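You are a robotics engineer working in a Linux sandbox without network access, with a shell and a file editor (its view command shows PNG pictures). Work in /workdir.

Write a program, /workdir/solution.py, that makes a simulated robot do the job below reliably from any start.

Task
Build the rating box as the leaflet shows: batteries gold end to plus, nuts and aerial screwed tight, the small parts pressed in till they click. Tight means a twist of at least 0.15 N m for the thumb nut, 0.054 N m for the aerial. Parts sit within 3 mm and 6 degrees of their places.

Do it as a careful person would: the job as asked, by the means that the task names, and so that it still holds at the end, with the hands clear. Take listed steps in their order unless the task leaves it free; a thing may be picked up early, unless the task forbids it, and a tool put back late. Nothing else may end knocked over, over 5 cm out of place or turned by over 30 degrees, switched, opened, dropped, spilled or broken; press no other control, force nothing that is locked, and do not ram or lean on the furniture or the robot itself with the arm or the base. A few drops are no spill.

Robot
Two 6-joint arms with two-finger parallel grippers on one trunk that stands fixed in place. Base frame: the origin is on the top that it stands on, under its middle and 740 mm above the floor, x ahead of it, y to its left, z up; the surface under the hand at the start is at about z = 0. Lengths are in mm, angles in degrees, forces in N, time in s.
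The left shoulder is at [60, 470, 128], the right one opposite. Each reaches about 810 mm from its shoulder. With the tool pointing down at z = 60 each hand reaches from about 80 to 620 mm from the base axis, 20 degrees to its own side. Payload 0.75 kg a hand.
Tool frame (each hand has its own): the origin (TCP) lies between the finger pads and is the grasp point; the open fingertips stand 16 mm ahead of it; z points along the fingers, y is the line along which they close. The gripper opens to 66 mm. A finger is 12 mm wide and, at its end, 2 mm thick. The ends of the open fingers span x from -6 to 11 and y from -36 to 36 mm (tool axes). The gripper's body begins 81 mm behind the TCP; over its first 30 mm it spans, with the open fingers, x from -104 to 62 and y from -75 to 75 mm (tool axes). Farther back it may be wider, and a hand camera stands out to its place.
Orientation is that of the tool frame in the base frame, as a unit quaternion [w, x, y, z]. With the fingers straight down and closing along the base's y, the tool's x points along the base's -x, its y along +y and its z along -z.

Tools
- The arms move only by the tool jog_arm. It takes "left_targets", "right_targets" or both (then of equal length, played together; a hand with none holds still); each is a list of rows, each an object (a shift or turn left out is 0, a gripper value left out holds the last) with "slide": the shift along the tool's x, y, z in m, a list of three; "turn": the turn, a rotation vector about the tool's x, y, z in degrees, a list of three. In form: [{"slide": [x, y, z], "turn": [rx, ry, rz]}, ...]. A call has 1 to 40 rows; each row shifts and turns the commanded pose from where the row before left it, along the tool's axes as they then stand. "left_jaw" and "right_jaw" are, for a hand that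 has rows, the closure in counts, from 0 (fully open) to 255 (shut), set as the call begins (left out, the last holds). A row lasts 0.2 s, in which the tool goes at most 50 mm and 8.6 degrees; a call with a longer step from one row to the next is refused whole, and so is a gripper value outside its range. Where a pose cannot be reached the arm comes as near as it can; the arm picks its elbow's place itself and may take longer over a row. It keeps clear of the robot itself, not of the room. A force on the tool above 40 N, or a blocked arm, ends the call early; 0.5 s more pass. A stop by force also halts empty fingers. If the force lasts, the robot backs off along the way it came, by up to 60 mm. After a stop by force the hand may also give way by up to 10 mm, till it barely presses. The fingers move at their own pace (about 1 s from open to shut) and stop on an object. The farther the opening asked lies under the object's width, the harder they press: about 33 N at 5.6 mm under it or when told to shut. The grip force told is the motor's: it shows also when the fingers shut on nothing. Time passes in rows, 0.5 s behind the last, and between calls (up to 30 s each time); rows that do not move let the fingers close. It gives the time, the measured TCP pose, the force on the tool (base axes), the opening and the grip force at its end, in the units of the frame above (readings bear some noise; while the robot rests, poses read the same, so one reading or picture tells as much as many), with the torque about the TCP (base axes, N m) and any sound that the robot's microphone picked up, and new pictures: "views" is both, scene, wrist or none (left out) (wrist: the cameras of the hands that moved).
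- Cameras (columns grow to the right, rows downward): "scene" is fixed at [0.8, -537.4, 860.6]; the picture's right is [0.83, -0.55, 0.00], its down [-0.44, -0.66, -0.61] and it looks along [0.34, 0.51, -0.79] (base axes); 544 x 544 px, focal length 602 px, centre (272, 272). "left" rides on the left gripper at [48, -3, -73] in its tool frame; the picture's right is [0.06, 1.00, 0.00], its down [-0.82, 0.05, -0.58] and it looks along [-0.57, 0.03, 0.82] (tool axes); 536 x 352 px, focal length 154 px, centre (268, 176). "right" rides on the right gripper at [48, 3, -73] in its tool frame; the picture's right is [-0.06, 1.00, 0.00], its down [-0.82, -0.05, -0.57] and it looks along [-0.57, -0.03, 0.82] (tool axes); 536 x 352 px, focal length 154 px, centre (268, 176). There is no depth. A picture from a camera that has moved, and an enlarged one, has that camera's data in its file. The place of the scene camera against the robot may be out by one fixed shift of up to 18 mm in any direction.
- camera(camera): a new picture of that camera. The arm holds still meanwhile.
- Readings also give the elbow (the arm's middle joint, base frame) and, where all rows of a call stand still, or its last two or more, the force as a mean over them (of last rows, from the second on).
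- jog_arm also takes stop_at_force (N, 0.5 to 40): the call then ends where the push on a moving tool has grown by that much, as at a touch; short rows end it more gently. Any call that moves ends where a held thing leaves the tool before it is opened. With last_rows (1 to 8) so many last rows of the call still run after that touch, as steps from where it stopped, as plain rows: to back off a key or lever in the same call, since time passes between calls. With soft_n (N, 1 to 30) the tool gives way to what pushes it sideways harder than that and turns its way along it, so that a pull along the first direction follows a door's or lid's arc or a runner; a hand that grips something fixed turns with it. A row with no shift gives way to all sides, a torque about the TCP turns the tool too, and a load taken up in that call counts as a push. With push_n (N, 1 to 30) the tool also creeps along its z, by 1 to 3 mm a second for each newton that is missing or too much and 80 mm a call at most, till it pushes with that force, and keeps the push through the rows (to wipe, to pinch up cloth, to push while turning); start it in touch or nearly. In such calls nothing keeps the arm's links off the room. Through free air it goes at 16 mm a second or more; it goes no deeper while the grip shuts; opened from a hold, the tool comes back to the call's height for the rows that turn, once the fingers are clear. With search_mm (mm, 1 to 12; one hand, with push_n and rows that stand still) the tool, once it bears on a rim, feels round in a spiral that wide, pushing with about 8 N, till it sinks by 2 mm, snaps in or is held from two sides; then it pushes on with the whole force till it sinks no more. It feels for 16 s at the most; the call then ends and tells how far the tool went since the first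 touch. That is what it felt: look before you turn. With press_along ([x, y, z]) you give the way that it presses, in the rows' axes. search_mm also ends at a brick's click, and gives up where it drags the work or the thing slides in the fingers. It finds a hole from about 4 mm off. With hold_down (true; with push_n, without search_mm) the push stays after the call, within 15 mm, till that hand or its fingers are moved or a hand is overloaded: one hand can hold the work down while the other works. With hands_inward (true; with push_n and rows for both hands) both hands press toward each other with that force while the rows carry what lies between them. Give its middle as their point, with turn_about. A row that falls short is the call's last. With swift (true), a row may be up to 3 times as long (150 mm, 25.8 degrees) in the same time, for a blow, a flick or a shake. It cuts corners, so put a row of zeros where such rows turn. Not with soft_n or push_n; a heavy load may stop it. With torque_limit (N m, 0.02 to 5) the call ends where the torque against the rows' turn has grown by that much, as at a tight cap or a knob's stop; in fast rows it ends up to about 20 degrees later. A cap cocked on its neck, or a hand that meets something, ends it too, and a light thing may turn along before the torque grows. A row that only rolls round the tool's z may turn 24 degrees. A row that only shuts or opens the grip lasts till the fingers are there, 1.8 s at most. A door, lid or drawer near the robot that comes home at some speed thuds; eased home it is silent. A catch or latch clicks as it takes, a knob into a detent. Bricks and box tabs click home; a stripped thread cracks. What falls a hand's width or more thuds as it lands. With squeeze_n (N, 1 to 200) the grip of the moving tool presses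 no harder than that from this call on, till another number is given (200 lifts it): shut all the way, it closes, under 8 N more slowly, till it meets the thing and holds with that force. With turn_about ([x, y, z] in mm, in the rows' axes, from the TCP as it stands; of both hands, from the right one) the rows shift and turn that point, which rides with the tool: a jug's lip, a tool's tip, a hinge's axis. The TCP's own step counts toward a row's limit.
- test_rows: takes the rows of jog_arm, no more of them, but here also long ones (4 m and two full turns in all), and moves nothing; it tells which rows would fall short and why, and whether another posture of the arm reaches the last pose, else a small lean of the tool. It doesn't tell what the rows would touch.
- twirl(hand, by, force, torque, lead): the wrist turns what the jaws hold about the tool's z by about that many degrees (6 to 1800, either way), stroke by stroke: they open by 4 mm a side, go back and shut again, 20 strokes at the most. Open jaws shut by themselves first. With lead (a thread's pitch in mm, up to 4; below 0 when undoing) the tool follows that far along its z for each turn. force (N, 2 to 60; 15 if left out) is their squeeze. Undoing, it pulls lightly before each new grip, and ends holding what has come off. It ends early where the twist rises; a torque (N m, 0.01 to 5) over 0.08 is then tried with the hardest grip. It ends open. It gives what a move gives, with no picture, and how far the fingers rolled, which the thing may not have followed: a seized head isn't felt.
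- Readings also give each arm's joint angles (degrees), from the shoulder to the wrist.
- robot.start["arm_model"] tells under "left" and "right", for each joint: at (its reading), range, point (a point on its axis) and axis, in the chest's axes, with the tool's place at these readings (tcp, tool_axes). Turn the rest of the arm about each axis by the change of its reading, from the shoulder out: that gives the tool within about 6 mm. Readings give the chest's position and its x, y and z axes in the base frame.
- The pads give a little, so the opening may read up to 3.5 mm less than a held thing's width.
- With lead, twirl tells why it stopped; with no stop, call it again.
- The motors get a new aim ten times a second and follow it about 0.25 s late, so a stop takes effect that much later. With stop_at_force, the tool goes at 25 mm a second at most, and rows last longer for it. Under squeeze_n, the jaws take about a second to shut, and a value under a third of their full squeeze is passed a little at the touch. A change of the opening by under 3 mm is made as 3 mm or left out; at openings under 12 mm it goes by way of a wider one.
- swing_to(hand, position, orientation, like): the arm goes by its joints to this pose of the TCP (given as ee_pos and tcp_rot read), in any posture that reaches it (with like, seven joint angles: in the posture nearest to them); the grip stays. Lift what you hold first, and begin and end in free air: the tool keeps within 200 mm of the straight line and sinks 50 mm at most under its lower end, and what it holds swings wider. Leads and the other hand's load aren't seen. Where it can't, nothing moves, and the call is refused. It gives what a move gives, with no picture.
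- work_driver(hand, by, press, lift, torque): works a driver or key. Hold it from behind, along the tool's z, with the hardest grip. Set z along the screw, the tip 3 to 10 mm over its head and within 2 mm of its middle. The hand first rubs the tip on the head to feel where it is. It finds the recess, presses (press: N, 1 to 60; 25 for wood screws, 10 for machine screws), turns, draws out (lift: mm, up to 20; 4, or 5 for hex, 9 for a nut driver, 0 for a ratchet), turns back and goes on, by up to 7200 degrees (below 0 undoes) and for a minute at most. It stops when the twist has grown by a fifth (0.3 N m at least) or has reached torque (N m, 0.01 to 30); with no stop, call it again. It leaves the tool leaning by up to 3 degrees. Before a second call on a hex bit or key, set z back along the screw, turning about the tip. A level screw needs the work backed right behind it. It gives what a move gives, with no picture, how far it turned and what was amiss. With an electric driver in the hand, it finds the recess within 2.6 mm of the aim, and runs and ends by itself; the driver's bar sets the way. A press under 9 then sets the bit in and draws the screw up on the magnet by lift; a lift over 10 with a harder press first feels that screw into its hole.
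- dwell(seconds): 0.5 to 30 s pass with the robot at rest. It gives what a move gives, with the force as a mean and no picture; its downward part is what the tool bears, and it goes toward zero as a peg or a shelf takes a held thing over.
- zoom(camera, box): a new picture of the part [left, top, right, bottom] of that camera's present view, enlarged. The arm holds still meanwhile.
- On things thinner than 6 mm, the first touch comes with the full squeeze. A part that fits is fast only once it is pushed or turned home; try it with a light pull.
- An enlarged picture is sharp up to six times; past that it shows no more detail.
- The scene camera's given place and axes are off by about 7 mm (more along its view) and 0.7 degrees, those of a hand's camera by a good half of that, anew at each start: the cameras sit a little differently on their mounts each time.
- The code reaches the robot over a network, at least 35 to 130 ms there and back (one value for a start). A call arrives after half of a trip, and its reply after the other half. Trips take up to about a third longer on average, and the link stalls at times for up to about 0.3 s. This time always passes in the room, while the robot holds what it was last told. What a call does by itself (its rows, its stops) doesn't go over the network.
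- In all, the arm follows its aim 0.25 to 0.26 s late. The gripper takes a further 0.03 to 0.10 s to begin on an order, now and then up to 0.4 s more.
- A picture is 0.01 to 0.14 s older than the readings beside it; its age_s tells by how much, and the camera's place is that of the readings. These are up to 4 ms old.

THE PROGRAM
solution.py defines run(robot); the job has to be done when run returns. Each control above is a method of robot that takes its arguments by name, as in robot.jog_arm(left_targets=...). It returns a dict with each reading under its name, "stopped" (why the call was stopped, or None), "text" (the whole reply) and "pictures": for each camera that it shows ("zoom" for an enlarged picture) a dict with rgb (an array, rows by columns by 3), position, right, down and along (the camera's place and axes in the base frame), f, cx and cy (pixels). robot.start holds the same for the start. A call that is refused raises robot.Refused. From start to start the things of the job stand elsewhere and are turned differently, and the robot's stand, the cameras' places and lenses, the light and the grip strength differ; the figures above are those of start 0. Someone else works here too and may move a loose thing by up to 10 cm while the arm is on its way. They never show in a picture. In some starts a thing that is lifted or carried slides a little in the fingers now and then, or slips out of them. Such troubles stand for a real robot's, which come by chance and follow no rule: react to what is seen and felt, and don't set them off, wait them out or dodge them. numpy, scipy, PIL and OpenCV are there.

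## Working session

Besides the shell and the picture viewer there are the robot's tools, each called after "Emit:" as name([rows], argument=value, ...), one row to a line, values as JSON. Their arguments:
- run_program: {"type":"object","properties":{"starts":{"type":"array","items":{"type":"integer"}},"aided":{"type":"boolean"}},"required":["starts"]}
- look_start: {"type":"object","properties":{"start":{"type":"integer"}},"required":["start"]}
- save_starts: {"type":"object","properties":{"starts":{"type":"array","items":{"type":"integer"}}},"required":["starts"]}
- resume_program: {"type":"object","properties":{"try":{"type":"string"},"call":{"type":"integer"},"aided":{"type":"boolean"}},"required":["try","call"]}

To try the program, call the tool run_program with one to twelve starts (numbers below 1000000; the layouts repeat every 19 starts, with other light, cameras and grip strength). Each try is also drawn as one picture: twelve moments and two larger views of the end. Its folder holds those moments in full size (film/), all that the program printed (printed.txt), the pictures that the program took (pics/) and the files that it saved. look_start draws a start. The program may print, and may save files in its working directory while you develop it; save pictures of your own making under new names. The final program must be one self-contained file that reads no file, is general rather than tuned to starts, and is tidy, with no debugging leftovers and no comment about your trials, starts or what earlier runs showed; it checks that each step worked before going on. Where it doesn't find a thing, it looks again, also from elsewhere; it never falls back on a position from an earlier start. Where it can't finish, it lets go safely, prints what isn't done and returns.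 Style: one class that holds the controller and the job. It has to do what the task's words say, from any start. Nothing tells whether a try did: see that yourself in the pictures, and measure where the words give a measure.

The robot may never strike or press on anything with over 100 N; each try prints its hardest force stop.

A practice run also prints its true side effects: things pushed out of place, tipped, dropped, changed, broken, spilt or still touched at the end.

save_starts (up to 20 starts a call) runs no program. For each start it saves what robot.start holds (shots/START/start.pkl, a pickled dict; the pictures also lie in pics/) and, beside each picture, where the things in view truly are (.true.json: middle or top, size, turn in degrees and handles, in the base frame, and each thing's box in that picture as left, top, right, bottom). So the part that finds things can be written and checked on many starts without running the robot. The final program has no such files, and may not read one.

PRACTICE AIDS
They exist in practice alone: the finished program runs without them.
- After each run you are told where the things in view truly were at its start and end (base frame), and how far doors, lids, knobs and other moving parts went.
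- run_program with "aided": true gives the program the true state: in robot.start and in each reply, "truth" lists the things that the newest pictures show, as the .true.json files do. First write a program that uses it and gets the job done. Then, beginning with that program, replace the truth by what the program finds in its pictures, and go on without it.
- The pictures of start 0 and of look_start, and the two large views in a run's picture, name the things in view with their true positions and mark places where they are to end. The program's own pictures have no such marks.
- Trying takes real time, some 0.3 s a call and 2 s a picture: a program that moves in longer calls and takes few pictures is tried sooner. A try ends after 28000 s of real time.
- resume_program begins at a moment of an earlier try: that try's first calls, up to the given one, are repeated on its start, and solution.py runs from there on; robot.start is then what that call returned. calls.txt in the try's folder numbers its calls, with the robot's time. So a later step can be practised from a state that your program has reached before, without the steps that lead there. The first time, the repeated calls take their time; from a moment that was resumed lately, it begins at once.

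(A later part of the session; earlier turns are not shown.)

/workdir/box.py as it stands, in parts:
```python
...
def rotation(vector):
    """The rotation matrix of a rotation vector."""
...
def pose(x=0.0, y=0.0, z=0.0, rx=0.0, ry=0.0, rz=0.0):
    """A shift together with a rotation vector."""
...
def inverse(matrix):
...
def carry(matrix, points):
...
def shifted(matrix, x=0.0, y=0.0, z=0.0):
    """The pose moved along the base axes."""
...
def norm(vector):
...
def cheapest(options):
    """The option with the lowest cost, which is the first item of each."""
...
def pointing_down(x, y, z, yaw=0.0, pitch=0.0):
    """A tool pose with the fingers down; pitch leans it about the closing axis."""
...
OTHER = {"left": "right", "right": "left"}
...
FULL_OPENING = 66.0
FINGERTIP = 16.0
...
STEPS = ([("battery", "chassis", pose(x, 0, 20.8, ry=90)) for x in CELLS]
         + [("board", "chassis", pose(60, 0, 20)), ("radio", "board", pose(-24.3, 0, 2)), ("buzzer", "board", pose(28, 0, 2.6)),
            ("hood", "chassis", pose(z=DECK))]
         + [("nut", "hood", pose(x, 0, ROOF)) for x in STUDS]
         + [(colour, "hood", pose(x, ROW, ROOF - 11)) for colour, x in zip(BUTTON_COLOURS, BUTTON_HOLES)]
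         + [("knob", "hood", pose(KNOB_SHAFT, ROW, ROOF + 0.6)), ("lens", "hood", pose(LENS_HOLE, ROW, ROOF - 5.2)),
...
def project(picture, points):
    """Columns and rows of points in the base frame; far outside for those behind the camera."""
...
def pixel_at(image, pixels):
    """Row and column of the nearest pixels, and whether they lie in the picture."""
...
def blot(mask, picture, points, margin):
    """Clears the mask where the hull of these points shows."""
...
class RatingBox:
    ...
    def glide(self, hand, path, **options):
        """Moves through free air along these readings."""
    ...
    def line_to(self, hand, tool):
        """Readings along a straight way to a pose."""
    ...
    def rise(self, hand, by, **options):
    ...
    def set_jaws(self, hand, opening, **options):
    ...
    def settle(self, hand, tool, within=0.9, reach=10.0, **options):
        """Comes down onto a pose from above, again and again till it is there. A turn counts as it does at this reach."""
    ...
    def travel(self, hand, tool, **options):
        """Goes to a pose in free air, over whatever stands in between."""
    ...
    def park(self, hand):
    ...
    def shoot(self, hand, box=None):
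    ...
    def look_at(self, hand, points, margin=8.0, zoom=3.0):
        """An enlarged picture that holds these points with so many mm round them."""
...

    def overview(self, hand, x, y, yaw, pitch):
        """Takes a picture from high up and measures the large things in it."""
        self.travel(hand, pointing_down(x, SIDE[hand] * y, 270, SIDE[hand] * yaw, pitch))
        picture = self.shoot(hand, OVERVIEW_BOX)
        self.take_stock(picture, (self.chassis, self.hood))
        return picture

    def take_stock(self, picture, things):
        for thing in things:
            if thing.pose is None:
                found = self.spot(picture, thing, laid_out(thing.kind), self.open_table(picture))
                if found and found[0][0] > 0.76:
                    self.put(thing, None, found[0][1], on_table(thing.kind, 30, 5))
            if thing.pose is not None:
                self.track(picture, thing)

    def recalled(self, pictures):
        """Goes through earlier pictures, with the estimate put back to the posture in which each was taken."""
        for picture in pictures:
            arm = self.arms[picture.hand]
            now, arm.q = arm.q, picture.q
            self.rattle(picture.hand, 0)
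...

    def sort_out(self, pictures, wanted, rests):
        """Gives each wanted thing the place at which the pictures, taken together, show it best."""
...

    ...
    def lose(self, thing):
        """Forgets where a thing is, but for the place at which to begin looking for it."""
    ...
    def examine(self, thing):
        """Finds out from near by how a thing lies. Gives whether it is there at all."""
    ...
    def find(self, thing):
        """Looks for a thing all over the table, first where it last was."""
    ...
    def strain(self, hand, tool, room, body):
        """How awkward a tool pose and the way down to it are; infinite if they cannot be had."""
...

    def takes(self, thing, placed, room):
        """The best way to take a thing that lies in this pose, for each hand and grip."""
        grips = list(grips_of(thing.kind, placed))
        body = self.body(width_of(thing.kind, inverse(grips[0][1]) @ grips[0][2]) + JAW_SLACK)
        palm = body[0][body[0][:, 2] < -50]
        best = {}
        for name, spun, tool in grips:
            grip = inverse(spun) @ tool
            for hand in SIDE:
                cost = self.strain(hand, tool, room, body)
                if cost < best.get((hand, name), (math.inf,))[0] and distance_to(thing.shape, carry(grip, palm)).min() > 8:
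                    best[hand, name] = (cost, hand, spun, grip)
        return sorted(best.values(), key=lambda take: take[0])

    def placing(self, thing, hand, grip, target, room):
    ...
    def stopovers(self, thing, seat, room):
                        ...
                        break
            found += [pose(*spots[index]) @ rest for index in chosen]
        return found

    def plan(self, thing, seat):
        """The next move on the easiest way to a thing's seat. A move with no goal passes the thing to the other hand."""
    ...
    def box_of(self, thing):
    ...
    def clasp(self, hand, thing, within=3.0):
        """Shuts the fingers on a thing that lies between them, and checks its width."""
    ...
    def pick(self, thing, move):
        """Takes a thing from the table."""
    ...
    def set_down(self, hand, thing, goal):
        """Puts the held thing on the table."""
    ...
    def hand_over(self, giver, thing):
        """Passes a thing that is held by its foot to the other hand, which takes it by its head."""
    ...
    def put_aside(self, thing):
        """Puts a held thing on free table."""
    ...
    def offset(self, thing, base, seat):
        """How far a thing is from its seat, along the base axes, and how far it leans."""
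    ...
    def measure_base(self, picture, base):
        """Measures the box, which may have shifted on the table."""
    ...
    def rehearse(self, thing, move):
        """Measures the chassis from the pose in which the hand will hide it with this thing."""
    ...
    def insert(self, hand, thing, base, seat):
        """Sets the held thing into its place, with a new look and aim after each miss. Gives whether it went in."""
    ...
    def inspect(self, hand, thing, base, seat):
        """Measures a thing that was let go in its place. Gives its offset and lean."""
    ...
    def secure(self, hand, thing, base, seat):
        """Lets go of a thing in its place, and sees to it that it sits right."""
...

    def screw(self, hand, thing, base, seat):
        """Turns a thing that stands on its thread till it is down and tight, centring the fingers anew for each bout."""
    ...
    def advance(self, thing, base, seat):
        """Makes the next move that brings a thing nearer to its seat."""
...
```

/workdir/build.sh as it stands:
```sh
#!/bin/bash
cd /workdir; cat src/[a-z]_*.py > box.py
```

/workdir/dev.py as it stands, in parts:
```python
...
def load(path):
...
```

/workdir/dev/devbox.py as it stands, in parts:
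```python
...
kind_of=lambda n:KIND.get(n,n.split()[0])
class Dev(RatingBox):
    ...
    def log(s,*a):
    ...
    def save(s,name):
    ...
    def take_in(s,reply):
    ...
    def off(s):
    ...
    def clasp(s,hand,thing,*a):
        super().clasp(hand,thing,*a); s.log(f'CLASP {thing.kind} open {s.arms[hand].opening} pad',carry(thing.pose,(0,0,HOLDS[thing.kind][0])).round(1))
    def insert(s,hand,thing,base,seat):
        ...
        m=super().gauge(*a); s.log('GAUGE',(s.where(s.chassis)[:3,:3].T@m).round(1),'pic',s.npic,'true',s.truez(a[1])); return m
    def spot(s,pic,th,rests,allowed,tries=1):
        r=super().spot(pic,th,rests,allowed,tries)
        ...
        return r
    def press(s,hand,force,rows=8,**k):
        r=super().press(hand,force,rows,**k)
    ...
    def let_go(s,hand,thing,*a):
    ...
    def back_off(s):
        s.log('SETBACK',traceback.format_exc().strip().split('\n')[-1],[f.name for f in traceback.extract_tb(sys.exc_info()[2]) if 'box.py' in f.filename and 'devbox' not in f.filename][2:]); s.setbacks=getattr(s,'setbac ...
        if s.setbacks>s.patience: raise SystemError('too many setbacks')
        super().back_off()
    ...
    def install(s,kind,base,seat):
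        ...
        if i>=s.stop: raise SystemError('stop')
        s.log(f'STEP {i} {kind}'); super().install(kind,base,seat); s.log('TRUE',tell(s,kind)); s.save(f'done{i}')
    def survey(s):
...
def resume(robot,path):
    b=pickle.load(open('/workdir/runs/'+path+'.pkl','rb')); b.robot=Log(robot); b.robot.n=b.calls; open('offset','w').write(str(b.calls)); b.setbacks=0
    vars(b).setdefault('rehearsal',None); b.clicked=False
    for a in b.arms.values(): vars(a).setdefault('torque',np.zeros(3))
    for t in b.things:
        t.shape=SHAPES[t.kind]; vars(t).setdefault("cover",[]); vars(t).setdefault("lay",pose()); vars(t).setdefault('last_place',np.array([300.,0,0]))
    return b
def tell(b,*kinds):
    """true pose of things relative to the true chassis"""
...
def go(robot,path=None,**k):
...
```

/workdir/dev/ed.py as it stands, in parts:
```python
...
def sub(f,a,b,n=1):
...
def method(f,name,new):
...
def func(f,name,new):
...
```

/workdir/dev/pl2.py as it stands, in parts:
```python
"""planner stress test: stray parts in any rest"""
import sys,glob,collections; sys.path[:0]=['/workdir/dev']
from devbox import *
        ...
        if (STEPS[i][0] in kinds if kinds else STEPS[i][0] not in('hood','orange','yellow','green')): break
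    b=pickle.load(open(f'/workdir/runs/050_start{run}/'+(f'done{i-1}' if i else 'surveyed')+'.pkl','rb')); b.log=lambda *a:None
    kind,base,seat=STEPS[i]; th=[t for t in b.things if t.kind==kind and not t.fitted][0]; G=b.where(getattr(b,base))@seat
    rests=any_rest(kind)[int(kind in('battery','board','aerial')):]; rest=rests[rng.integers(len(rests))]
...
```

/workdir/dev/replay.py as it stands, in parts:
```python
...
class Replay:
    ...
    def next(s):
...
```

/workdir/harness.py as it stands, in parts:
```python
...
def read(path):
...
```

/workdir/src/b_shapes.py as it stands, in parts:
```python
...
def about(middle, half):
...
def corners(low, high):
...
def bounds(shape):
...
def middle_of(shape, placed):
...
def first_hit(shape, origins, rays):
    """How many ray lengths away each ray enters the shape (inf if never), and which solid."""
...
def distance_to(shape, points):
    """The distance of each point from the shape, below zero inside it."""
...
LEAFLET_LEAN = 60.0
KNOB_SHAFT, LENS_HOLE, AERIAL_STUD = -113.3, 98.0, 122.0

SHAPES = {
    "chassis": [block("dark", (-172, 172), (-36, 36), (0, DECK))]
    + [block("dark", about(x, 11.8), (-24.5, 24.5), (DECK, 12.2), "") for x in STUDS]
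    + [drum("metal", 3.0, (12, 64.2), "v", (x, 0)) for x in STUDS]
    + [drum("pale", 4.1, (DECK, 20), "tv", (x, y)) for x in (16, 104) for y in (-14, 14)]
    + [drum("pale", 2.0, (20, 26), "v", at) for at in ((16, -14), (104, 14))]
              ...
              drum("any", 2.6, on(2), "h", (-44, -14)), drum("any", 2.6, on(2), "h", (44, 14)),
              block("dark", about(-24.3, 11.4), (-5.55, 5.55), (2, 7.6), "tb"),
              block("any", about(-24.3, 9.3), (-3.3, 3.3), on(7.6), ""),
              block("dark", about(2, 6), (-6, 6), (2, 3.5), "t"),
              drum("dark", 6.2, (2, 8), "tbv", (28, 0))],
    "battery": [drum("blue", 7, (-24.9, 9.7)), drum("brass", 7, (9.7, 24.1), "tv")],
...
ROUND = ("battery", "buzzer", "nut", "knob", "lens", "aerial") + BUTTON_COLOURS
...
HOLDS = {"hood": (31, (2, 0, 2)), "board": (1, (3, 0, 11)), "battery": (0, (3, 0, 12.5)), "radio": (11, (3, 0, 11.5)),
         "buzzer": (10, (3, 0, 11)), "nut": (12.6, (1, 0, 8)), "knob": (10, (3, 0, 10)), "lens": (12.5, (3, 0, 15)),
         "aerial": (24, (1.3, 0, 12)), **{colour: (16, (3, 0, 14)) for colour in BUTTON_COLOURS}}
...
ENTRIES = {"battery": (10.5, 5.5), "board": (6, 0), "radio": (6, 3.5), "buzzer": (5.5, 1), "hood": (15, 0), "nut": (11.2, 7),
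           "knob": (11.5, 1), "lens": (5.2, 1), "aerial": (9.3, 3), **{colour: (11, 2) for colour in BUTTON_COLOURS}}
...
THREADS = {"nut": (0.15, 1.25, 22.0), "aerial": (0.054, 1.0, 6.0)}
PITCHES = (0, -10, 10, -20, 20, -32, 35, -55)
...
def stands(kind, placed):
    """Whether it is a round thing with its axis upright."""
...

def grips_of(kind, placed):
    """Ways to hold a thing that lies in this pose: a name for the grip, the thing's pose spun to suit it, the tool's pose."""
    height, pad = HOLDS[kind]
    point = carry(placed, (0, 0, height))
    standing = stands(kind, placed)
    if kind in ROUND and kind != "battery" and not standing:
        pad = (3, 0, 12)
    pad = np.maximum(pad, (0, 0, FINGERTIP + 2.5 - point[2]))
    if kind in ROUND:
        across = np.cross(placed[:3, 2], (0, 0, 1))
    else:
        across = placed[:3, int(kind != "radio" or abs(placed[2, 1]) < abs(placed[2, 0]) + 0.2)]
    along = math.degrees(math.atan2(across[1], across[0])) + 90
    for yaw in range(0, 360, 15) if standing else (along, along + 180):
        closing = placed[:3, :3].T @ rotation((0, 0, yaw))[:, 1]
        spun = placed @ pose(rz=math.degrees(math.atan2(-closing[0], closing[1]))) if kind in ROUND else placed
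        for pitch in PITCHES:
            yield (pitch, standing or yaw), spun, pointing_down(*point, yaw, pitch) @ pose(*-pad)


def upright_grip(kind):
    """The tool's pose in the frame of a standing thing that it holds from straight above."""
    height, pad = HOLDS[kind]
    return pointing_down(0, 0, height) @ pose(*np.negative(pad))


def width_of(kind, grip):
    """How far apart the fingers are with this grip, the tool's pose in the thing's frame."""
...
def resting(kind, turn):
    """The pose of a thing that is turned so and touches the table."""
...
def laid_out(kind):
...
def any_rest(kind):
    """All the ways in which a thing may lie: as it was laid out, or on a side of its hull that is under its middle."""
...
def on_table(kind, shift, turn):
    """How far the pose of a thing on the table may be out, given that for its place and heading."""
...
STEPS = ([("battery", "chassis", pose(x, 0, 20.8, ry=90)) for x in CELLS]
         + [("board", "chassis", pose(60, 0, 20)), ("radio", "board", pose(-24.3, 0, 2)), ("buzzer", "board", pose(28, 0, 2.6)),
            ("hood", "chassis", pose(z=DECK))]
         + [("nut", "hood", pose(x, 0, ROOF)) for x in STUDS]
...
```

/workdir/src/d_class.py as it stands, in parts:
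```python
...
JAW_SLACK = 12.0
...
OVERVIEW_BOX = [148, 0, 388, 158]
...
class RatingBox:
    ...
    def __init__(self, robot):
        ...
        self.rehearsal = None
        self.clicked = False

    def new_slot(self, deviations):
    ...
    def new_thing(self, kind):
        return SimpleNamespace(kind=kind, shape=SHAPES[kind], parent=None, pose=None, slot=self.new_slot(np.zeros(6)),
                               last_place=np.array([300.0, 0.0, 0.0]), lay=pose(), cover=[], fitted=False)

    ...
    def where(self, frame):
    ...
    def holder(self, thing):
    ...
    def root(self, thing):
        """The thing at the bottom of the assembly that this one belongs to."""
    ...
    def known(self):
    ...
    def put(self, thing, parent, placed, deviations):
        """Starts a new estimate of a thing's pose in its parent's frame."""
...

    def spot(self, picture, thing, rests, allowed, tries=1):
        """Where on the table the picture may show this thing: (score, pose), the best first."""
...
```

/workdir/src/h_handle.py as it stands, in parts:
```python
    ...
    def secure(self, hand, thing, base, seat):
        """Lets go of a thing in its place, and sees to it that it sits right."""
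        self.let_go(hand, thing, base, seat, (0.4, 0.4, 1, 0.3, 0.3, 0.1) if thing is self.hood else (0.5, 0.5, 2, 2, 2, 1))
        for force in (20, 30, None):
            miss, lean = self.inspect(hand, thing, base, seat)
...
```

```bash
cd /workdir && cat > /tmp/e.py <<'EOF'
import sys; sys.path.insert(0,'/workdir/dev')
from ed import *
func('b_shapes.py','grips_of','''def grips_of(kind, placed):
    """Ways to hold a thing that lies in this pose: a name for the grip, its drawback, the thing's pose spun to suit it, the tool's pose."""
    height, pad = HOLDS[kind]
    point = carry(placed, (0, 0, height))
    standing = stands(kind, placed)
    if kind == "board" and point[2] < 4:  # too thin to be taken by its edges off the table
        point, pad = carry(placed, (RADIO_SOCKET, 0, 5.2)), (3, 0, 14)
    elif kind in ROUND and kind != "battery" and not standing:
        pad = (3, 0, 12)
    if kind in ROUND:
        across = np.cross(placed[:3, 2], (0, 0, 1))
    else:
        across = placed[:3, int(kind != "radio" or abs(placed[2, 1]) < abs(placed[2, 0]) + 0.2)]
    along = math.degrees(math.atan2(across[1], across[0])) + 90
    for turn in range(0, 360, 15 if standing else 180 if kind in ("hood", "board", "aerial") else 90):
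        crosswise = turn % 180 == 90 and not standing
        yaw = turn if standing else along + turn
        closing = placed[:3, :3].T @ rotation((0, 0, yaw - 90 * crosswise))[:, 1]
        spun = placed @ pose(rz=math.degrees(math.atan2(-closing[0], closing[1]))) if kind in ROUND else placed
        at = middle_of(SHAPES[kind], placed) if crosswise else point
        back = np.maximum(pad, (0, 0, FINGERTIP + 2.5 - at[2]))
        for pitch in PITCHES:
            yield (pitch, standing or yaw), 12.0 * crosswise, spun, pointing_down(*at, yaw, pitch) @ pose(*-back)
''')
func('b_shapes.py','width_of','''def span_of(kind, grip):
    """Where along the closing axis the two fingers meet a thing with this grip, the tool's pose in the thing's frame."""
    face = np.mgrid[-1:9.1:1, 0:1, -16:16.1:2].reshape(3, -1).T
    depths = [first_hit(SHAPES[kind], carry(grip, face + (0, 99 * side, 0)), np.tile(-side * grip[:3, 1], (len(face), 1)))[0].min()
              for side in (-1, 1)]
    return (99 - np.minimum(depths, 99)) * (-1, 1)


def width_of(kind, grip):
    return np.ptp(span_of(kind, grip))
''')
sub('b_shapes.py','KNOB_SHAFT, LENS_HOLE, AERIAL_STUD = -113.3, 98.0, 122.0','KNOB_SHAFT, LENS_HOLE, AERIAL_STUD = -113.3, 98.0, 122.0\nRADIO_SOCKET, BUZZER_SOCKET = -24.3, 28.0')
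sub('b_shapes.py','about(-24.3, ','about(RADIO_SOCKET, ',0)
sub('b_shapes.py','"tbv", (28, 0))','"tbv", (BUZZER_SOCKET, 0))')
sub('b_shapes.py','("radio", "board", pose(-24.3, 0, 2)), ("buzzer", "board", pose(28, 0, 2.6)),\n            ("hood"','("radio", "board", pose(RADIO_SOCKET, 0, 2)),\n            ("buzzer", "board", pose(BUZZER_SOCKET, 0, 2.6)), ("hood"')
method('g_plan.py','takes','''    def takes(self, thing, placed, room):
        """The best way to take a thing that lies in this pose, for each hand and grip."""
        bodies, best = {}, {}
        for name, drawback, spun, tool in grips_of(thing.kind, placed):
            grip = inverse(spun) @ tool
            if name not in bodies:
                bodies[name] = self.body(width_of(thing.kind, grip) + JAW_SLACK)
            palm = bodies[name][0][bodies[name][0][:, 2] < -50]
            for hand in SIDE:
                cost = drawback + self.strain(hand, tool, room, bodies[name])
                if cost < best.get((hand, name), (math.inf,))[0] and distance_to(thing.shape, carry(grip, palm)).min() > 8:
                    best[hand, name] = (cost, hand, spun, grip)
        return sorted(best.values(), key=lambda take: take[0])
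''')
sub('g_plan.py','''            found += [pose(*spots[index]) @ rest for index in chosen]
        return found
''','''            found += [pose(*spots[index]) @ rest for index in chosen]
        return found + [thing.lay] * (thing is self.board and bool(self.holder(thing)))
''')
sub('d_class.py','lay=pose(), cover=[], fitted=False)','lay=pose(), decoys=[], cover=[], fitted=False)')
sub('d_class.py','        self.clicked = False\n','        self.clicked = self.box_adrift = False\n')
sub('d_class.py','''    def spot(self''','''    def levels(self, picture):
        """The heights at which a stray thing may lie, each with the pixels that would show it there."""
        found = [(0.0, self.open_table(picture))]
        for base in [self.hood] if self.hood.fitted else [self.hood, self.chassis] + [self.board] * self.board.fitted:
            if self.root(base).pose is not None and not self.holder(base):
                top = carry(self.where(base), corners(base.shape[0].low, base.shape[0].high)[1::2])
                beside = picture.free.copy()
                blot(beside, picture, top + (0, 0, 10), 0)
                found.append((top[:, 2].mean(), picture.free & ~beside))
        return found

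    def spot(self''')
method('f_survey.py','overview','''    def overview(self, hand, x, y, yaw, pitch):
        """Takes a picture from high up and measures the large things in it."""
        self.travel(hand, pointing_down(x, SIDE[hand] * y, 270, SIDE[hand] * yaw, pitch))
        picture = self.shoot(hand, OVERVIEW_BOX)
        if self.box_adrift:
            before = self.snapshot()
            self.loosen(self.chassis, (45, 45, 0, 0, 0, 10))
            if self.track(picture, self.hood if self.hood.fitted else self.chassis, 0.7):
                self.box_adrift = False
            else:
                self.restore(before)
            return picture
        for thing in (self.chassis, self.hood):
            if thing.pose is None:
                found = self.spot(picture, thing, laid_out(thing.kind), self.open_table(picture))
                if found and found[0][0] > 0.76:
                    self.put(thing, None, found[0][1], on_table(thing.kind, 30, 5))
            if thing.pose is not None and not self.holder(thing):
                self.track(picture, thing)
        return picture
''')
method('f_survey.py','take_stock','')
method('f_survey.py','sort_out','''    def sightings(self, pictures, wanted, astray, tries):
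        """Where the pictures, taken together, show the wanted things: (score, kind, pose), the best first."""
        seen = []
        for picture in self.recalled(pictures):
            picture.levels = self.levels(picture)[:None if astray else 1]
            for kind, thing in {thing.kind: thing for thing in wanted}.items():
                for level, (height, allowed) in enumerate(picture.levels):
                    rests = any_rest(kind) if astray else laid_out(kind)
                    rests = [shifted(resting(kind, rest), z=height) for rest in rests] if level else rests
                    seen += [SimpleNamespace(kind=kind, score=score, pose=placed, centre=middle_of(thing.shape, placed), level=level, picture=picture)
                             for score, placed in self.spot(picture, thing, rests, allowed, tries)]
        ranked = []
        for one in seen:
            alike = [other for other in seen if other.kind == one.kind and norm(other.centre - one.centre) < 24
                     and norm(other.pose[2] - one.pose[2]) < 0.1]
            scores = []
            for picture in pictures:
                allowed = picture.levels[one.level][1]
                rows, columns, inside = pixel_at(allowed, project(picture, one.centre + corners((-12, -12, 0), (12, 12, 0))))
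                near = [other.score for other in alike if other.picture is picture]
                if near or (inside & allowed[rows, columns]).all():
                    scores.append(max(near, default=0.55))
            ranked.append((0.5 * one.score + 0.5 * np.mean(scores), one.kind, one.pose))
        return sorted(ranked, key=lambda each: -each[0])

    def sort_out(self, pictures, wanted, astray=False, tries=1):
        """Gives each wanted thing the free place at which the pictures show it best. Gives whether one could be measured there."""
        ranked = self.sightings(pictures, wanted, astray, tries)
        for thing in wanted:
            options = []
            for score, kind, placed in ranked:
                centre = middle_of(SHAPES[kind], placed)
                free = all(distance_to(other.shape, carry(inverse(self.where(other)), centre[None]))[0]
                           > (16 if not astray else 3 if other.kind in LARGE else 10) for other in self.known())
                if free:
                    options.append((score - 0.05 * sum(norm(centre - decoy) < 20 for decoy in thing.decoys), kind, placed))
        return options
''')
EOF
sed -i '$d' /tmp/e.py; python - <<'EOF'
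s=open('/tmp/e.py').read()
i=s.index("    def sort_out(self, pictures, wanted, astray=False")
s=s[:i]+'''    def sort_out(self, pictures, wanted, astray=False, tries=1):
        """Gives each wanted thing the free place at which the pictures show it best. Gives whether one could be measured there."""
        for score, kind, placed in self.sightings(pictures, wanted, astray, tries):
            thing = next((each for each in wanted if each.kind == kind and each.pose is None), None)
            centre = middle_of(SHAPES[kind], placed)
            taken = any(distance_to(other.shape, carry(inverse(self.where(other)), centre[None]))[0]
                        < (16 if not astray else 3 if other.kind in LARGE else 10) for other in self.known())
            if thing is not None and score > 0.7 and not taken:
                self.put(thing, None, placed, (8, 8, 0.7, 1.5, 1.5, 5) if astray else on_table(kind, 8, 5))
        return any([self.track(picture, thing, 0.7) for picture in self.recalled(pictures) for thing in wanted if thing.pose is not None])
\'\'\')
sub('f_survey.py','            ranked.append((0.5 * one.score + 0.5 * np.mean(scores), one.kind, one.pose))','            doubts = sum(norm(one.centre - decoy) < 20 for thing in wanted for decoy in thing.decoys)\\n            ranked.append((0.5 * one.score + 0.5 * np.mean(scores) - 0.05 * doubts, one.kind, one.pose))')
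sub('f_survey.py','if thing.pose is None], laid_out)\\n            if len(self.known()) == len(self.things):\\n                return\\n','if thing.pose is None])\\n            if len(self.known()) == len(self.things):\\n                return\\n        if not mapped:\\n            raise RuntimeError("the chassis or the hood is nowhere to be seen")\\n')
sub('b_shapes.py','ROUND = (','LARGE = ("chassis", "hood", "board")\\nROUND = (')
method('f_survey.py','examine',\'\'\'    def examine(self, thing):
        """Finds out how a thing lies, from near by and from two sides. Gives whether it is there at all."""
        centre = middle_of(thing.shape, thing.pose)
        room, body = self.room(), self.body(FULL_OPENING)
        views = [(hand, pitch, pointing_down(*centre, yaw, pitch) @ pose(x=-12, z=-60))
                 for hand in SIDE for yaw in range(0, 360, 30) for pitch in PITCHES]
        pictures = []
        for wanted in (0, -32):
            cost, hand, tool = cheapest((self.strain(hand, tool, room, body) + abs(pitch - wanted) / 4, hand, tool) for hand, pitch, tool in views)
            if math.isfinite(cost):
                self.park(OTHER[hand])
                self.travel(hand, tool, opening=FULL_OPENING)
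                pictures.append(self.look_at(hand, centre[None], 15 + np.ptp(bounds(thing.shape), axis=0).max() / 2))
        self.lose(thing)
        if self.sort_out(pictures, [thing], True, 8):
            return True
        thing.pose = None
        thing.decoys.append(centre)
        return False
\'\'\')
method('f_survey.py','find',\'\'\'    def find(self, thing):
        """Looks for a thing all over the table and the box, first where it last was."""
        def distance(choice):
            hand, (x, y, yaw, pitch) = choice
            middle = carry(pointing_down(x, SIDE[hand] * y, 0, SIDE[hand] * yaw), (5 * pitch - 30, 0, 0))
            return norm((middle - thing.last_place)[:2]) + abs(yaw)

        pictures = []
        for hand, view in sorted(((hand, view) for hand in SIDE for views in VIEWS for view in views), key=distance):
            self.park(OTHER[hand])
            pictures.append(self.overview(hand, *view))
            if thing.kind in ("chassis", "hood"):
                if thing.pose is not None and not self.box_adrift:
                    return
            elif len(pictures) % 3 == 0:
                self.sort_out(pictures[-6:], [thing], True)
                if thing.pose is not None and self.examine(thing):
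                    return
        thing.decoys = []
        raise RuntimeError(f"the {thing.kind} is nowhere to be seen")
\'\'\')
method('h_handle.py','clasp',\'\'\'    def clasp(self, hand, thing, within=3.0):
        """Shuts the fingers on a thing that lies between them. Gives whether they met it at its width."""
        arm, held = self.arms[hand], inverse(self.where(hand)) @ self.where(thing)
        span = span_of(thing.kind, inverse(held))
        self.set_jaws(hand, 0, rest=3)
        if arm.opening < 3 or abs(arm.opening - np.ptp(span) + 1.4) > within:
            self.set_jaws(hand, max(np.ptp(span), arm.opening) + JAW_SLACK, rest=2)
            return False
        self.put(thing, hand, shifted(held, y=-span.mean()), (1.2, 0.3, 1.0, 1, 1, 1.5))
        arm.load = thing
        return True
\'\'\')
sub('h_handle.py',\'\'\'        self.clasp(hand, thing)
\'\'\',\'\'\'        if not self.clasp(hand, thing):
            thing.decoys.append(middle_of(thing.shape, thing.pose))
            self.lose(thing)
            raise RuntimeError(f"the fingers missed the {thing.kind}")
\'\'\')
sub('h_handle.py',\'\'\'        self.clasp(taker, thing, 1.5)
\'\'\',\'\'\'        if not self.clasp(taker, thing, 1.5):
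            raise RuntimeError(f"the {taker} hand missed the {thing.kind}")
\'\'\')
sub('h_handle.py',\'\'\'        self.lose(root)
        raise RuntimeError(f"the {base.kind} is not\'\'\',\'\'\'        root.last_place, self.box_adrift = self.where(root)[:3, 3], True
        raise RuntimeError(f"the {base.kind} is not\'\'\')
method('h_handle.py','inspect',\'\'\'    def inspect(self, hand, thing, base, seat):
        """Measures a thing that was let go in its place, if need be from a second side. Gives its offset and lean."""
        for again in (False, True):
            if again:
                self.rise(hand, 15 + bounds(thing.shape)[1][2] / 2)
                self.glide(hand, self.line_to(hand, self.where(hand) @ pose(x=15)), pace=10)
            picture = self.look_at(hand, self.box_of(thing), 25, 2.5)
            if thing is self.hood:
                self.loosen(self.chassis, (3, 3, 0, 0, 0, 0.5))
            else:
                self.measure_base(picture, base)
            for deviations in ((0,) * 6, (3, 3, 3, 8, 8, 3))[again:]:
                self.loosen(thing, np.multiply(deviations, not again))
                if self.track(picture, thing, 0.1):
                    return self.offset(thing, base, seat)
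        self.lose(thing)
        raise RuntimeError(f"the {thing.kind} did not stay in its place")
\'\'\')
sub('h_handle.py',\'\'\'        self.arms[hand].load = None
        for _ in range(12):\'\'\',\'\'\'        self.arms[hand].load = None
        self.put(thing, base, shifted(seat, z=height), (0.3, 0.3, 1, 0.5, 0.5, 0))
        for bout in range(12):\'\'\')
sub('h_handle.py','if twist > enough + 0.025 and height < 2:','if twist > enough + (0.045 if bout < 5 else 0.025) and height < 2:')
sub('h_handle.py','''+repr('''    def screw(self, hand, thing, base, seat):''')+''','''+repr('''    def screw(self, hand, thing, base, seat, height):''')+''')
sub('h_handle.py','height, resisted, stuck = ENTRIES[thing.kind][1], False, 0','resisted, stuck = False, 0')
method('i_job.py','advance',\'\'\'    def advance(self, thing, base, seat):
        """Makes the next move that brings a thing nearer to its seat."""
        if self.box_adrift:
            self.find(self.chassis)
        if thing.pose is None:
            self.find(thing)
        move = self.plan(thing, self.where(base) @ seat)
        hand = move.hand
        target = inverse(self.where(base)) @ move.goal if move.final else None
        if not self.holder(thing):
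            miss, lean = self.offset(thing, base, seat)
            if thing.kind in THREADS and move.final and norm(miss[:2]) < 7 and lean < 10:
                self.screw_on(hand, thing, base, target)
                return
            self.rehearsal = None
            if move.final and thing.kind in ("board", "hood"):
                self.rehearse(thing, move)
            self.pick(thing, move)
        if move.goal is None:
            self.hand_over(hand, thing)
        elif not move.final:
            self.set_down(hand, thing, move.goal)
        elif not self.insert(hand, thing, base, target):
            self.put_aside(thing)
            self.lose(thing)
            raise RuntimeError(f"the {thing.kind} would not go in")
        elif thing.kind in THREADS:
            self.screw(hand, thing, base, target, ENTRIES[thing.kind][1])
        else:
            self.secure(hand, thing, base, target)
\'\'\')
open('/workdir/src/h_handle.py','a').write(\'\'\'
    def screw_on(self, hand, thing, base, seat):
        """Comes back to a thing that was left standing on its thread."""
        grip = upright_grip(thing.kind)
        self.put(thing, base, shifted(seat, z=2), (0.3, 0.3, 3, 0.5, 0.5, 0))
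        self.park(OTHER[hand])
        self.travel(hand, shifted(self.where(thing) @ grip, z=70), opening=width_of(thing.kind, grip) + 8)
        for above in (50, 20):
            self.settle(hand, shifted(self.where(thing) @ grip, z=above), 1.5)
            height = max(self.inspect(hand, thing, base, seat)[0][2], 0)
        self.settle(hand, self.where(thing) @ grip, 0.6)
        self.screw(hand, thing, base, seat, height)
\'\'\')
sub('h_handle.py',\'\'\'        thing.pose = thing.lay = move.start
\'\'\',\'\'\'        if thing.parent is not None:
            self.put(thing, None, move.start, (1, 1, 1, 2, 2, 2))
        thing.pose = thing.lay = move.start
\'\'\')
'''
open('/tmp/e.py','w').write(s)
EOF
python /tmp/e.py && ./build.sh && python -c "import box" && grep -n "def inspect" -A22 box.py
```

```text
1886:    def inspect(self, hand, thing, base, seat):
1887-        """Measures a thing that was let go in its place, if need be from a second side. Gives its offset and lean."""
1888-        for again in (False, True):
1889-            if again:
1890-                self.rise(hand, 15 + bounds(thing.shape)[1][2] / 2)
1891-                self.glide(hand, self.line_to(hand, self.where(hand) @ pose(x=15)), pace=10)
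1892-            picture = self.look_at(hand, self.box_of(thing), 25, 2.5)
1893-            if thing is self.hood:
1894-                self.loosen(self.chassis, (3, 3, 0, 0, 0, 0.5))
1895-            else:
1896-                self.measure_base(picture, base)
1897-            for deviations in ((0,) * 6, (3, 3, 3, 8, 8, 3))[again:]:
1898-                self.loosen(thing, np.multiply(deviations, not again))
1899-                if self.track(picture, thing, 0.1):
1900-                    return self.offset(thing, base, seat)
1901-        self.lose(thing)
1902-        raise RuntimeError(f"the {thing.kind} did not stay in its place")
1903-
1904-    def thumb(self, hand, thing, base, seat, force):
1905-        """Presses on the highest part of a thing with the shut fingertips."""
1906-        placed = self.where(thing)
1907-        ends = [(0, 0, -14), (0, 0, 14)] if thing.kind == "battery" else [(0, 0, bounds(thing.shape)[1][2])]
1908-        point = max(carry(placed, ends), key=lambda each: each[2]) + (0, 0, 7 * (thing.kind == "battery"))
```

```bash
cd /workdir && cat > /tmp/e.py <<'EOF'
import sys; sys.path.insert(0,'/workdir/dev')
from ed import *
method('h_handle.py','inspect','''    def inspect(self, hand, thing, base, seat):
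        """Measures a thing that was let go in its place, if need be from farther off. Gives its offset and lean."""
        for last in (False, False, True):
            if last:
                self.rise(hand, 15 + bounds(thing.shape)[1][2] / 2)
                self.glide(hand, self.line_to(hand, self.where(hand) @ pose(x=15)), pace=10)
            picture = self.look_at(hand, self.box_of(thing), 25, 2.5)
            if thing is self.hood:
                self.loosen(self.chassis, (3, 3, 0, 0, 0, 0.5))
            else:
                self.measure_base(picture, base)
            if self.track(picture, thing, 0.1):
                return self.offset(thing, base, seat)
            self.loosen(thing, (2.5, 2.5, 2.5, 7, 7, 3))
        self.lose(thing)
        raise RuntimeError(f"the {thing.kind} did not stay in its place")
''')
sub('h_handle.py','''        """Lets go of a thing in its place, and sees to it that it sits right."""
        self.let_go(hand, thing, base, seat, (0.4, 0.4, 1, 0.3, 0.3, 0.1) if thing is self.hood else (0.5, 0.5, 2, 2, 2, 1))
''','''        """Sees to it that a thing which was let go in its place sits right."""
''')
method('h_handle.py','screw_on','''    def come_back(self, hand, thing, base, seat, grip):
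        """Returns to a thing that was left in its place before it was made fast, and finishes with it."""
        self.put(thing, base, shifted(seat, z=2), (0.4, 0.4, 3, 0.5, 0.5, 0.1))
        self.park(OTHER[hand])
        self.travel(hand, shifted(self.where(thing) @ grip, z=70), opening=width_of(thing.kind, grip) + 9)
        for above in (50, 25):
            self.settle(hand, shifted(self.where(thing) @ grip, z=above), 1.5)
            height = max(self.inspect(hand, thing, base, seat)[0][2], 0)
        if thing.kind in THREADS:
            self.settle(hand, self.where(thing) @ grip, 0.6)
            self.screw(hand, thing, base, seat, height)
        else:
            self.secure(hand, thing, base, seat)
''')
sub('i_job.py','''            if thing.kind in THREADS and move.final and norm(miss[:2]) < 7 and lean < 10:
                self.screw_on(hand, thing, base, target)
''','''            if move.final and (thing.parent is base or (thing.kind in THREADS and norm(miss[:2]) < 7 and lean < 10)):
                self.come_back(hand, thing, base, target, move.grip)
''')
sub('i_job.py','''        else:
            self.secure(''','''        else:
            self.let_go(hand, thing, base, target, (0.4, 0.4, 1, 0.3, 0.3, 0.1) if thing is self.hood else (0.5, 0.5, 2, 2, 2, 1))
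            self.secure(''')
EOF
python /tmp/e.py && ./build.sh && python - <<'EOF'
s=open('/workdir/dev/devbox.py').read()
s=s.replace("""        super().clasp(hand,thing,*a); s.log(f'CLASP {thing.kind} open {s.arms[hand].opening} pad',carry(thing.pose,(0,0,HOLDS[thing.kind][0])).round(1))""",
"""        r=super().clasp(hand,thing,*a); s.log(f'CLASP {thing.kind} {r} open {s.arms[hand].opening} pad',carry(thing.pose,(0,0,HOLDS[thing.kind][0])).round(1)); return r
    drops=()
    def travel(s,hand,tool,**k):
        th=s.arms[hand].load
        if th is None or s.step not in s.drops: return super().travel(hand,tool,**k)
        s.drops=[d for d in s.drops if d!=s.step]; rb=s.robot; key=hand+'_targets'; n=np.random.default_rng(rb.n).integers(2,6)
        class Once:
            def __getattr__(_,a): return getattr(rb,a)
            def jog_arm(_,**kw):
                s.robot=rb; rows=kw[key]; rb.jog_arm(**{key:rows[:n]}); r=rb.jog_arm(**{key:rows[n:n+2]+[{}]*3,hand+'_jaw':0}); s.take_in(r); s.lose(th); s.setbacks=getattr(s,'setbacks',0)-1
                s.log('DROPPED',th.kind,'from',th.last_place.round()); raise RuntimeError('dropped')
        s.robot=Once(); super().travel(hand,tool,**k)
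    def find(s,th):
        n=s.npic
        try: super().find(th)
        finally:
            T=[(t['centre'],t['tilt']) for t in s.robot.camera(camera='scene').get('truth',[])+list(s.truth) if kind_of(t['name'])==th.kind]
            s.log('FOUND',th.kind,None if th.pose is None else (middle_of(th.shape,s.where(th)).round().tolist(),round(math.degrees(math.acos(np.clip(s.where(th)[2,2],-1,1))))),f'pics {n+1}-{s.npic}','true',sorted(set(map(str,T))))
    def sightings(s,pictures,wanted,astray,tries):
        r=super().sightings(pictures,wanted,astray,tries)
        if astray:
            o={}
            for a,k,p in r: o.setdefault((round(math.degrees(math.acos(np.clip(p[2,2],-1,1)))),tuple((middle_of(SHAPES[k],p)/(30,30,20)).round())),(round(float(a),2),middle_of(SHAPES[k],p).round().astype(int).tolist()))
            s.log('SIGHTED' if tries==1 else 'EXAMINE',[p.n for p in pictures],[(v[0],k[0],v[1]) for k,v in o.items()][:4])
        return r""")
i=s.index("    def spot(s,pic"); j=s.index("    def press(")
s=s[:i]+s[j:]
s=s.replace("""        s.log(f'STEP {i} {kind}'); super().install(kind,base,seat); s.log('TRUE',tell(s,kind)); s.save(f'done{i}')""",
"""        s.step=i; s.cur=None
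        if s.skip: s.setbacks=0
        s.log(f'STEP {i} {kind}')
        try: super().install(kind,base,seat)
        except SystemError:
            if not s.skip or kind in('board','hood'): raise
            for h in SIDE: s.leave(h)
            th=[t for t in s.things if t.kind==kind and not t.fitted][0]; th.fitted=True; s.log('SKIPPED',kind)
        s.log('TRUE',tell(s,kind)); s.save(f'done{i}')
    skip=False; step=-1""")
s=s.replace("""        if s.setbacks>s.patience: raise""","""        s.save(f'setback{s.robot.n}')
        if s.setbacks>s.patience: raise""")
s=s.replace("""vars(b).setdefault('rehearsal',None);""","""vars(b).setdefault('rehearsal',None); vars(b).setdefault('box_adrift',False);""").replace("""vars(t).setdefault("lay",pose());""","""vars(t).setdefault("lay",pose()); vars(t).setdefault("decoys",[]);""")
open('/workdir/dev/devbox.py','w').write(s)
s=open('/workdir/dev/pl2.py').read()
s=s.replace("b.log=lambda *a:None","b.log=lambda *a:None\n    for t in b.things: t.lay=pose()")
open('/workdir/dev/pl2.py','w').write(s)
EOF
(timeout 300 python dev/pl2.py 1 70 > /tmp/p1.txt 2>&1 &) ; timeout 300 python dev/pl2.py 2 130 > /tmp/p2.txt 2>&1; cat /tmp/p2.txt | grep -v "board 180\|aerial 180 "
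```

```text
FAIL 7 1 battery 90 [534. 196.] yaw 71 gap 8 X 0s
FAIL 6 7 nut 0 [72. 19.] yaw 102 gap 4 X 0s
```

```bash
cd /workdir && cat > dev/pl.py <<'EOF'
import sys; sys.path[:0]=['/workdir/dev']
from devbox import *
def dry(path):
    b=pickle.load(open(path,'rb')); out=[]; b.log=lambda *a:None
    for t in b.things: t.shape=SHAPES[t.kind]; t.lay=pose()
    for kind,base,seat in STEPS:
        th=[t for t in b.things if t.kind==kind and not t.fitted][0]; base=getattr(b,base); o=kind[:4]+':'; t0=time.time()
        for k in range(5):
            try: m=b.plan(th,b.where(base)@seat)
            except RuntimeError as e: o+='FAIL'; break
            o+=f'{m.hand[0]}{m.cost:.0f}'+('' if m.final else 'h' if m.goal is None else 's')
            if m.final: break
            if th.parent is None: th.lay=m.start
            if m.goal is None: th.parent=OTHER[m.hand]; th.pose=inverse(upright_grip(kind))
            else: th.parent=None; th.pose=m.goal
        out.append(o+(f'({time.time()-t0:.0f}s)' if time.time()-t0>2 else ''))
        th.parent,th.pose,th.fitted=base,seat,True
    return out
if __name__=='__main__':
    for p in sys.argv[1:]: print(p[-7:],*dry(f'runs/{p}/surveyed.pkl'))
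EOF
python dev/pl.py 050_start{4,5,6,7} > /tmp/a.txt & python dev/pl.py 050_start{8,9,10,11}; wait; cat /tmp/a.txt; grep -h "PLAN" runs/050_start{5,6,7,10}/log.txt | awk '{printf "%s:%s%.0f%s ", substr($3,1,4),substr($4,1,1),$6,($8=="True"?"":"*"); if($3=="aerial"&&$8=="True")print ""}'
```

```text
_start8 batt:l1 batt:l1 boar:l5 radi:r1 buzz:l5 hood:r1 nut:l2 nut:l7sr2 red:r2 oran:r2 yell:r3 gree:r2 blue:r1 knob:l2 lens:l7hr1 aeri:r1
_start9 batt:l1 batt:l1 boar:l3 radi:l3 buzz:r2 hood:l2 nut:l2 nut:r2 red:r1 oran:r2 yell:r1 gree:r2 blue:r1 knob:r3 lens:l6hr1 aeri:r1
start10 batt:l1 batt:l2 boar:l5 radi:l6 buzz:r2 hood:r3 nut:r7sl2 nut:r2 red:r3 oran:r2 yell:r1 gree:r1 blue:r1 knob:r5 lens:r10sl5hr1 aeri:r1
start11 batt:l1 batt:l2 boar:r2 radi:r1 buzz:l8sr3 hood:r1 nut:r7sl2 nut:l7sr2 red:r1 oran:r1 yell:r1 gree:r1 blue:r1 knob:r3 lens:r10sl5hr1 aeri:r1
_start4 batt:l1 batt:l1 boar:l2 radi:r5 buzz:l3 hood:l2 nut:l2 nut:r8sr2 red:r1 oran:r2 yell:r3 gree:r2 blue:r1 knob:l3 lens:l6hr1 aeri:r1
_start5 batt:l1 batt:l2 boar:l5 radi:r1 buzz:l6 hood:r1 nut:r7sl2 nut:r2 red:r1 oran:r3 yell:r1 gree:r2 blue:r1 knob:r3 lens:l5hr1 aeri:r1
_start6 batt:l1 batt:l2 boar:l4 radi:l1 buzz:l3 hood:l2 nut:r3 nut:l13sl2 red:r1 oran:r1 yell:r2 gree:r3 blue:r4 knob:r2 lens:r6hl1 aeri:r6sl1
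_start7 batt:l1 batt:l1 boar:l1 radi:l1 buzz:l3 hood:l1 nut:l2 nut:r2 red:r6sl1 oran:r5 yell:r3 gree:r3 blue:l2 knob:r7sl2 lens:l5hr1 aeri:r1
batt:l1 batt:l2 boar:l5 radi:r1 buzz:l6 hood:r1 nut:r1* nut:l2 nut:r2 red:r1 oran:r3 yell:r1 gree:r2 blue:r1 knob:r3 lens:l5* lens:r1 aeri:r1 
batt:l1 batt:l2 boar:l4 radi:l1 buzz:l3 hood:l2 nut:r3 nut:l7* nut:l2 red:r1 oran:r1 yell:r2 gree:r3 blue:r4 knob:r2 lens:r6* lens:l1 aeri:r1* aeri:l1 
batt:l1 batt:l1 boar:l1 radi:l1 buzz:l3 hood:l1 nut:l2 nut:r2 red:r1* red:l1 oran:r5 yell:r3 gree:r3 blue:l2 knob:r1* knob:l2 lens:l6* lens:r1 aeri:r1 
batt:l1 batt:l2 boar:l5 radi:l6 buzz:r2 hood:r3 nut:r1* nut:l2 nut:r2 red:r3 red:r6* red:l1 oran:r2 yell:r2 gree:r1 blue:r1 knob:r6 lens:r1* lens:l5* lens:r1 aeri:r1 
```

```bash
cd /workdir && cat > solution.py <<'EOF'
import sys,os; sys.path[:0]=['/workdir/dev']
from devbox import *
def run(robot):
    n=int(os.getcwd().split('start')[-1])
    small=[0,1,3,4,6,7,8,9,10,11,12,13,14,15]
    drops={12:[0,4,6,9,13,15],13:[1,3,7,10,14],14:[0,3,6,11,13,15],15:[1,4,7,8,14],16:[3,4,6,12,13,15],17:[0,3,7,9,14],18:[1,4,6,10,13,14],
           0:[2,3,7,14,15],1:[2,4,6,13,15],2:[2,5,8,14],3:[5,3,7,13,15],19:[0,2,5,6,14]}[n]
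    go(robot,patience=4,skip=True,drops=drops)
EOF
```

```text
(no output)
```

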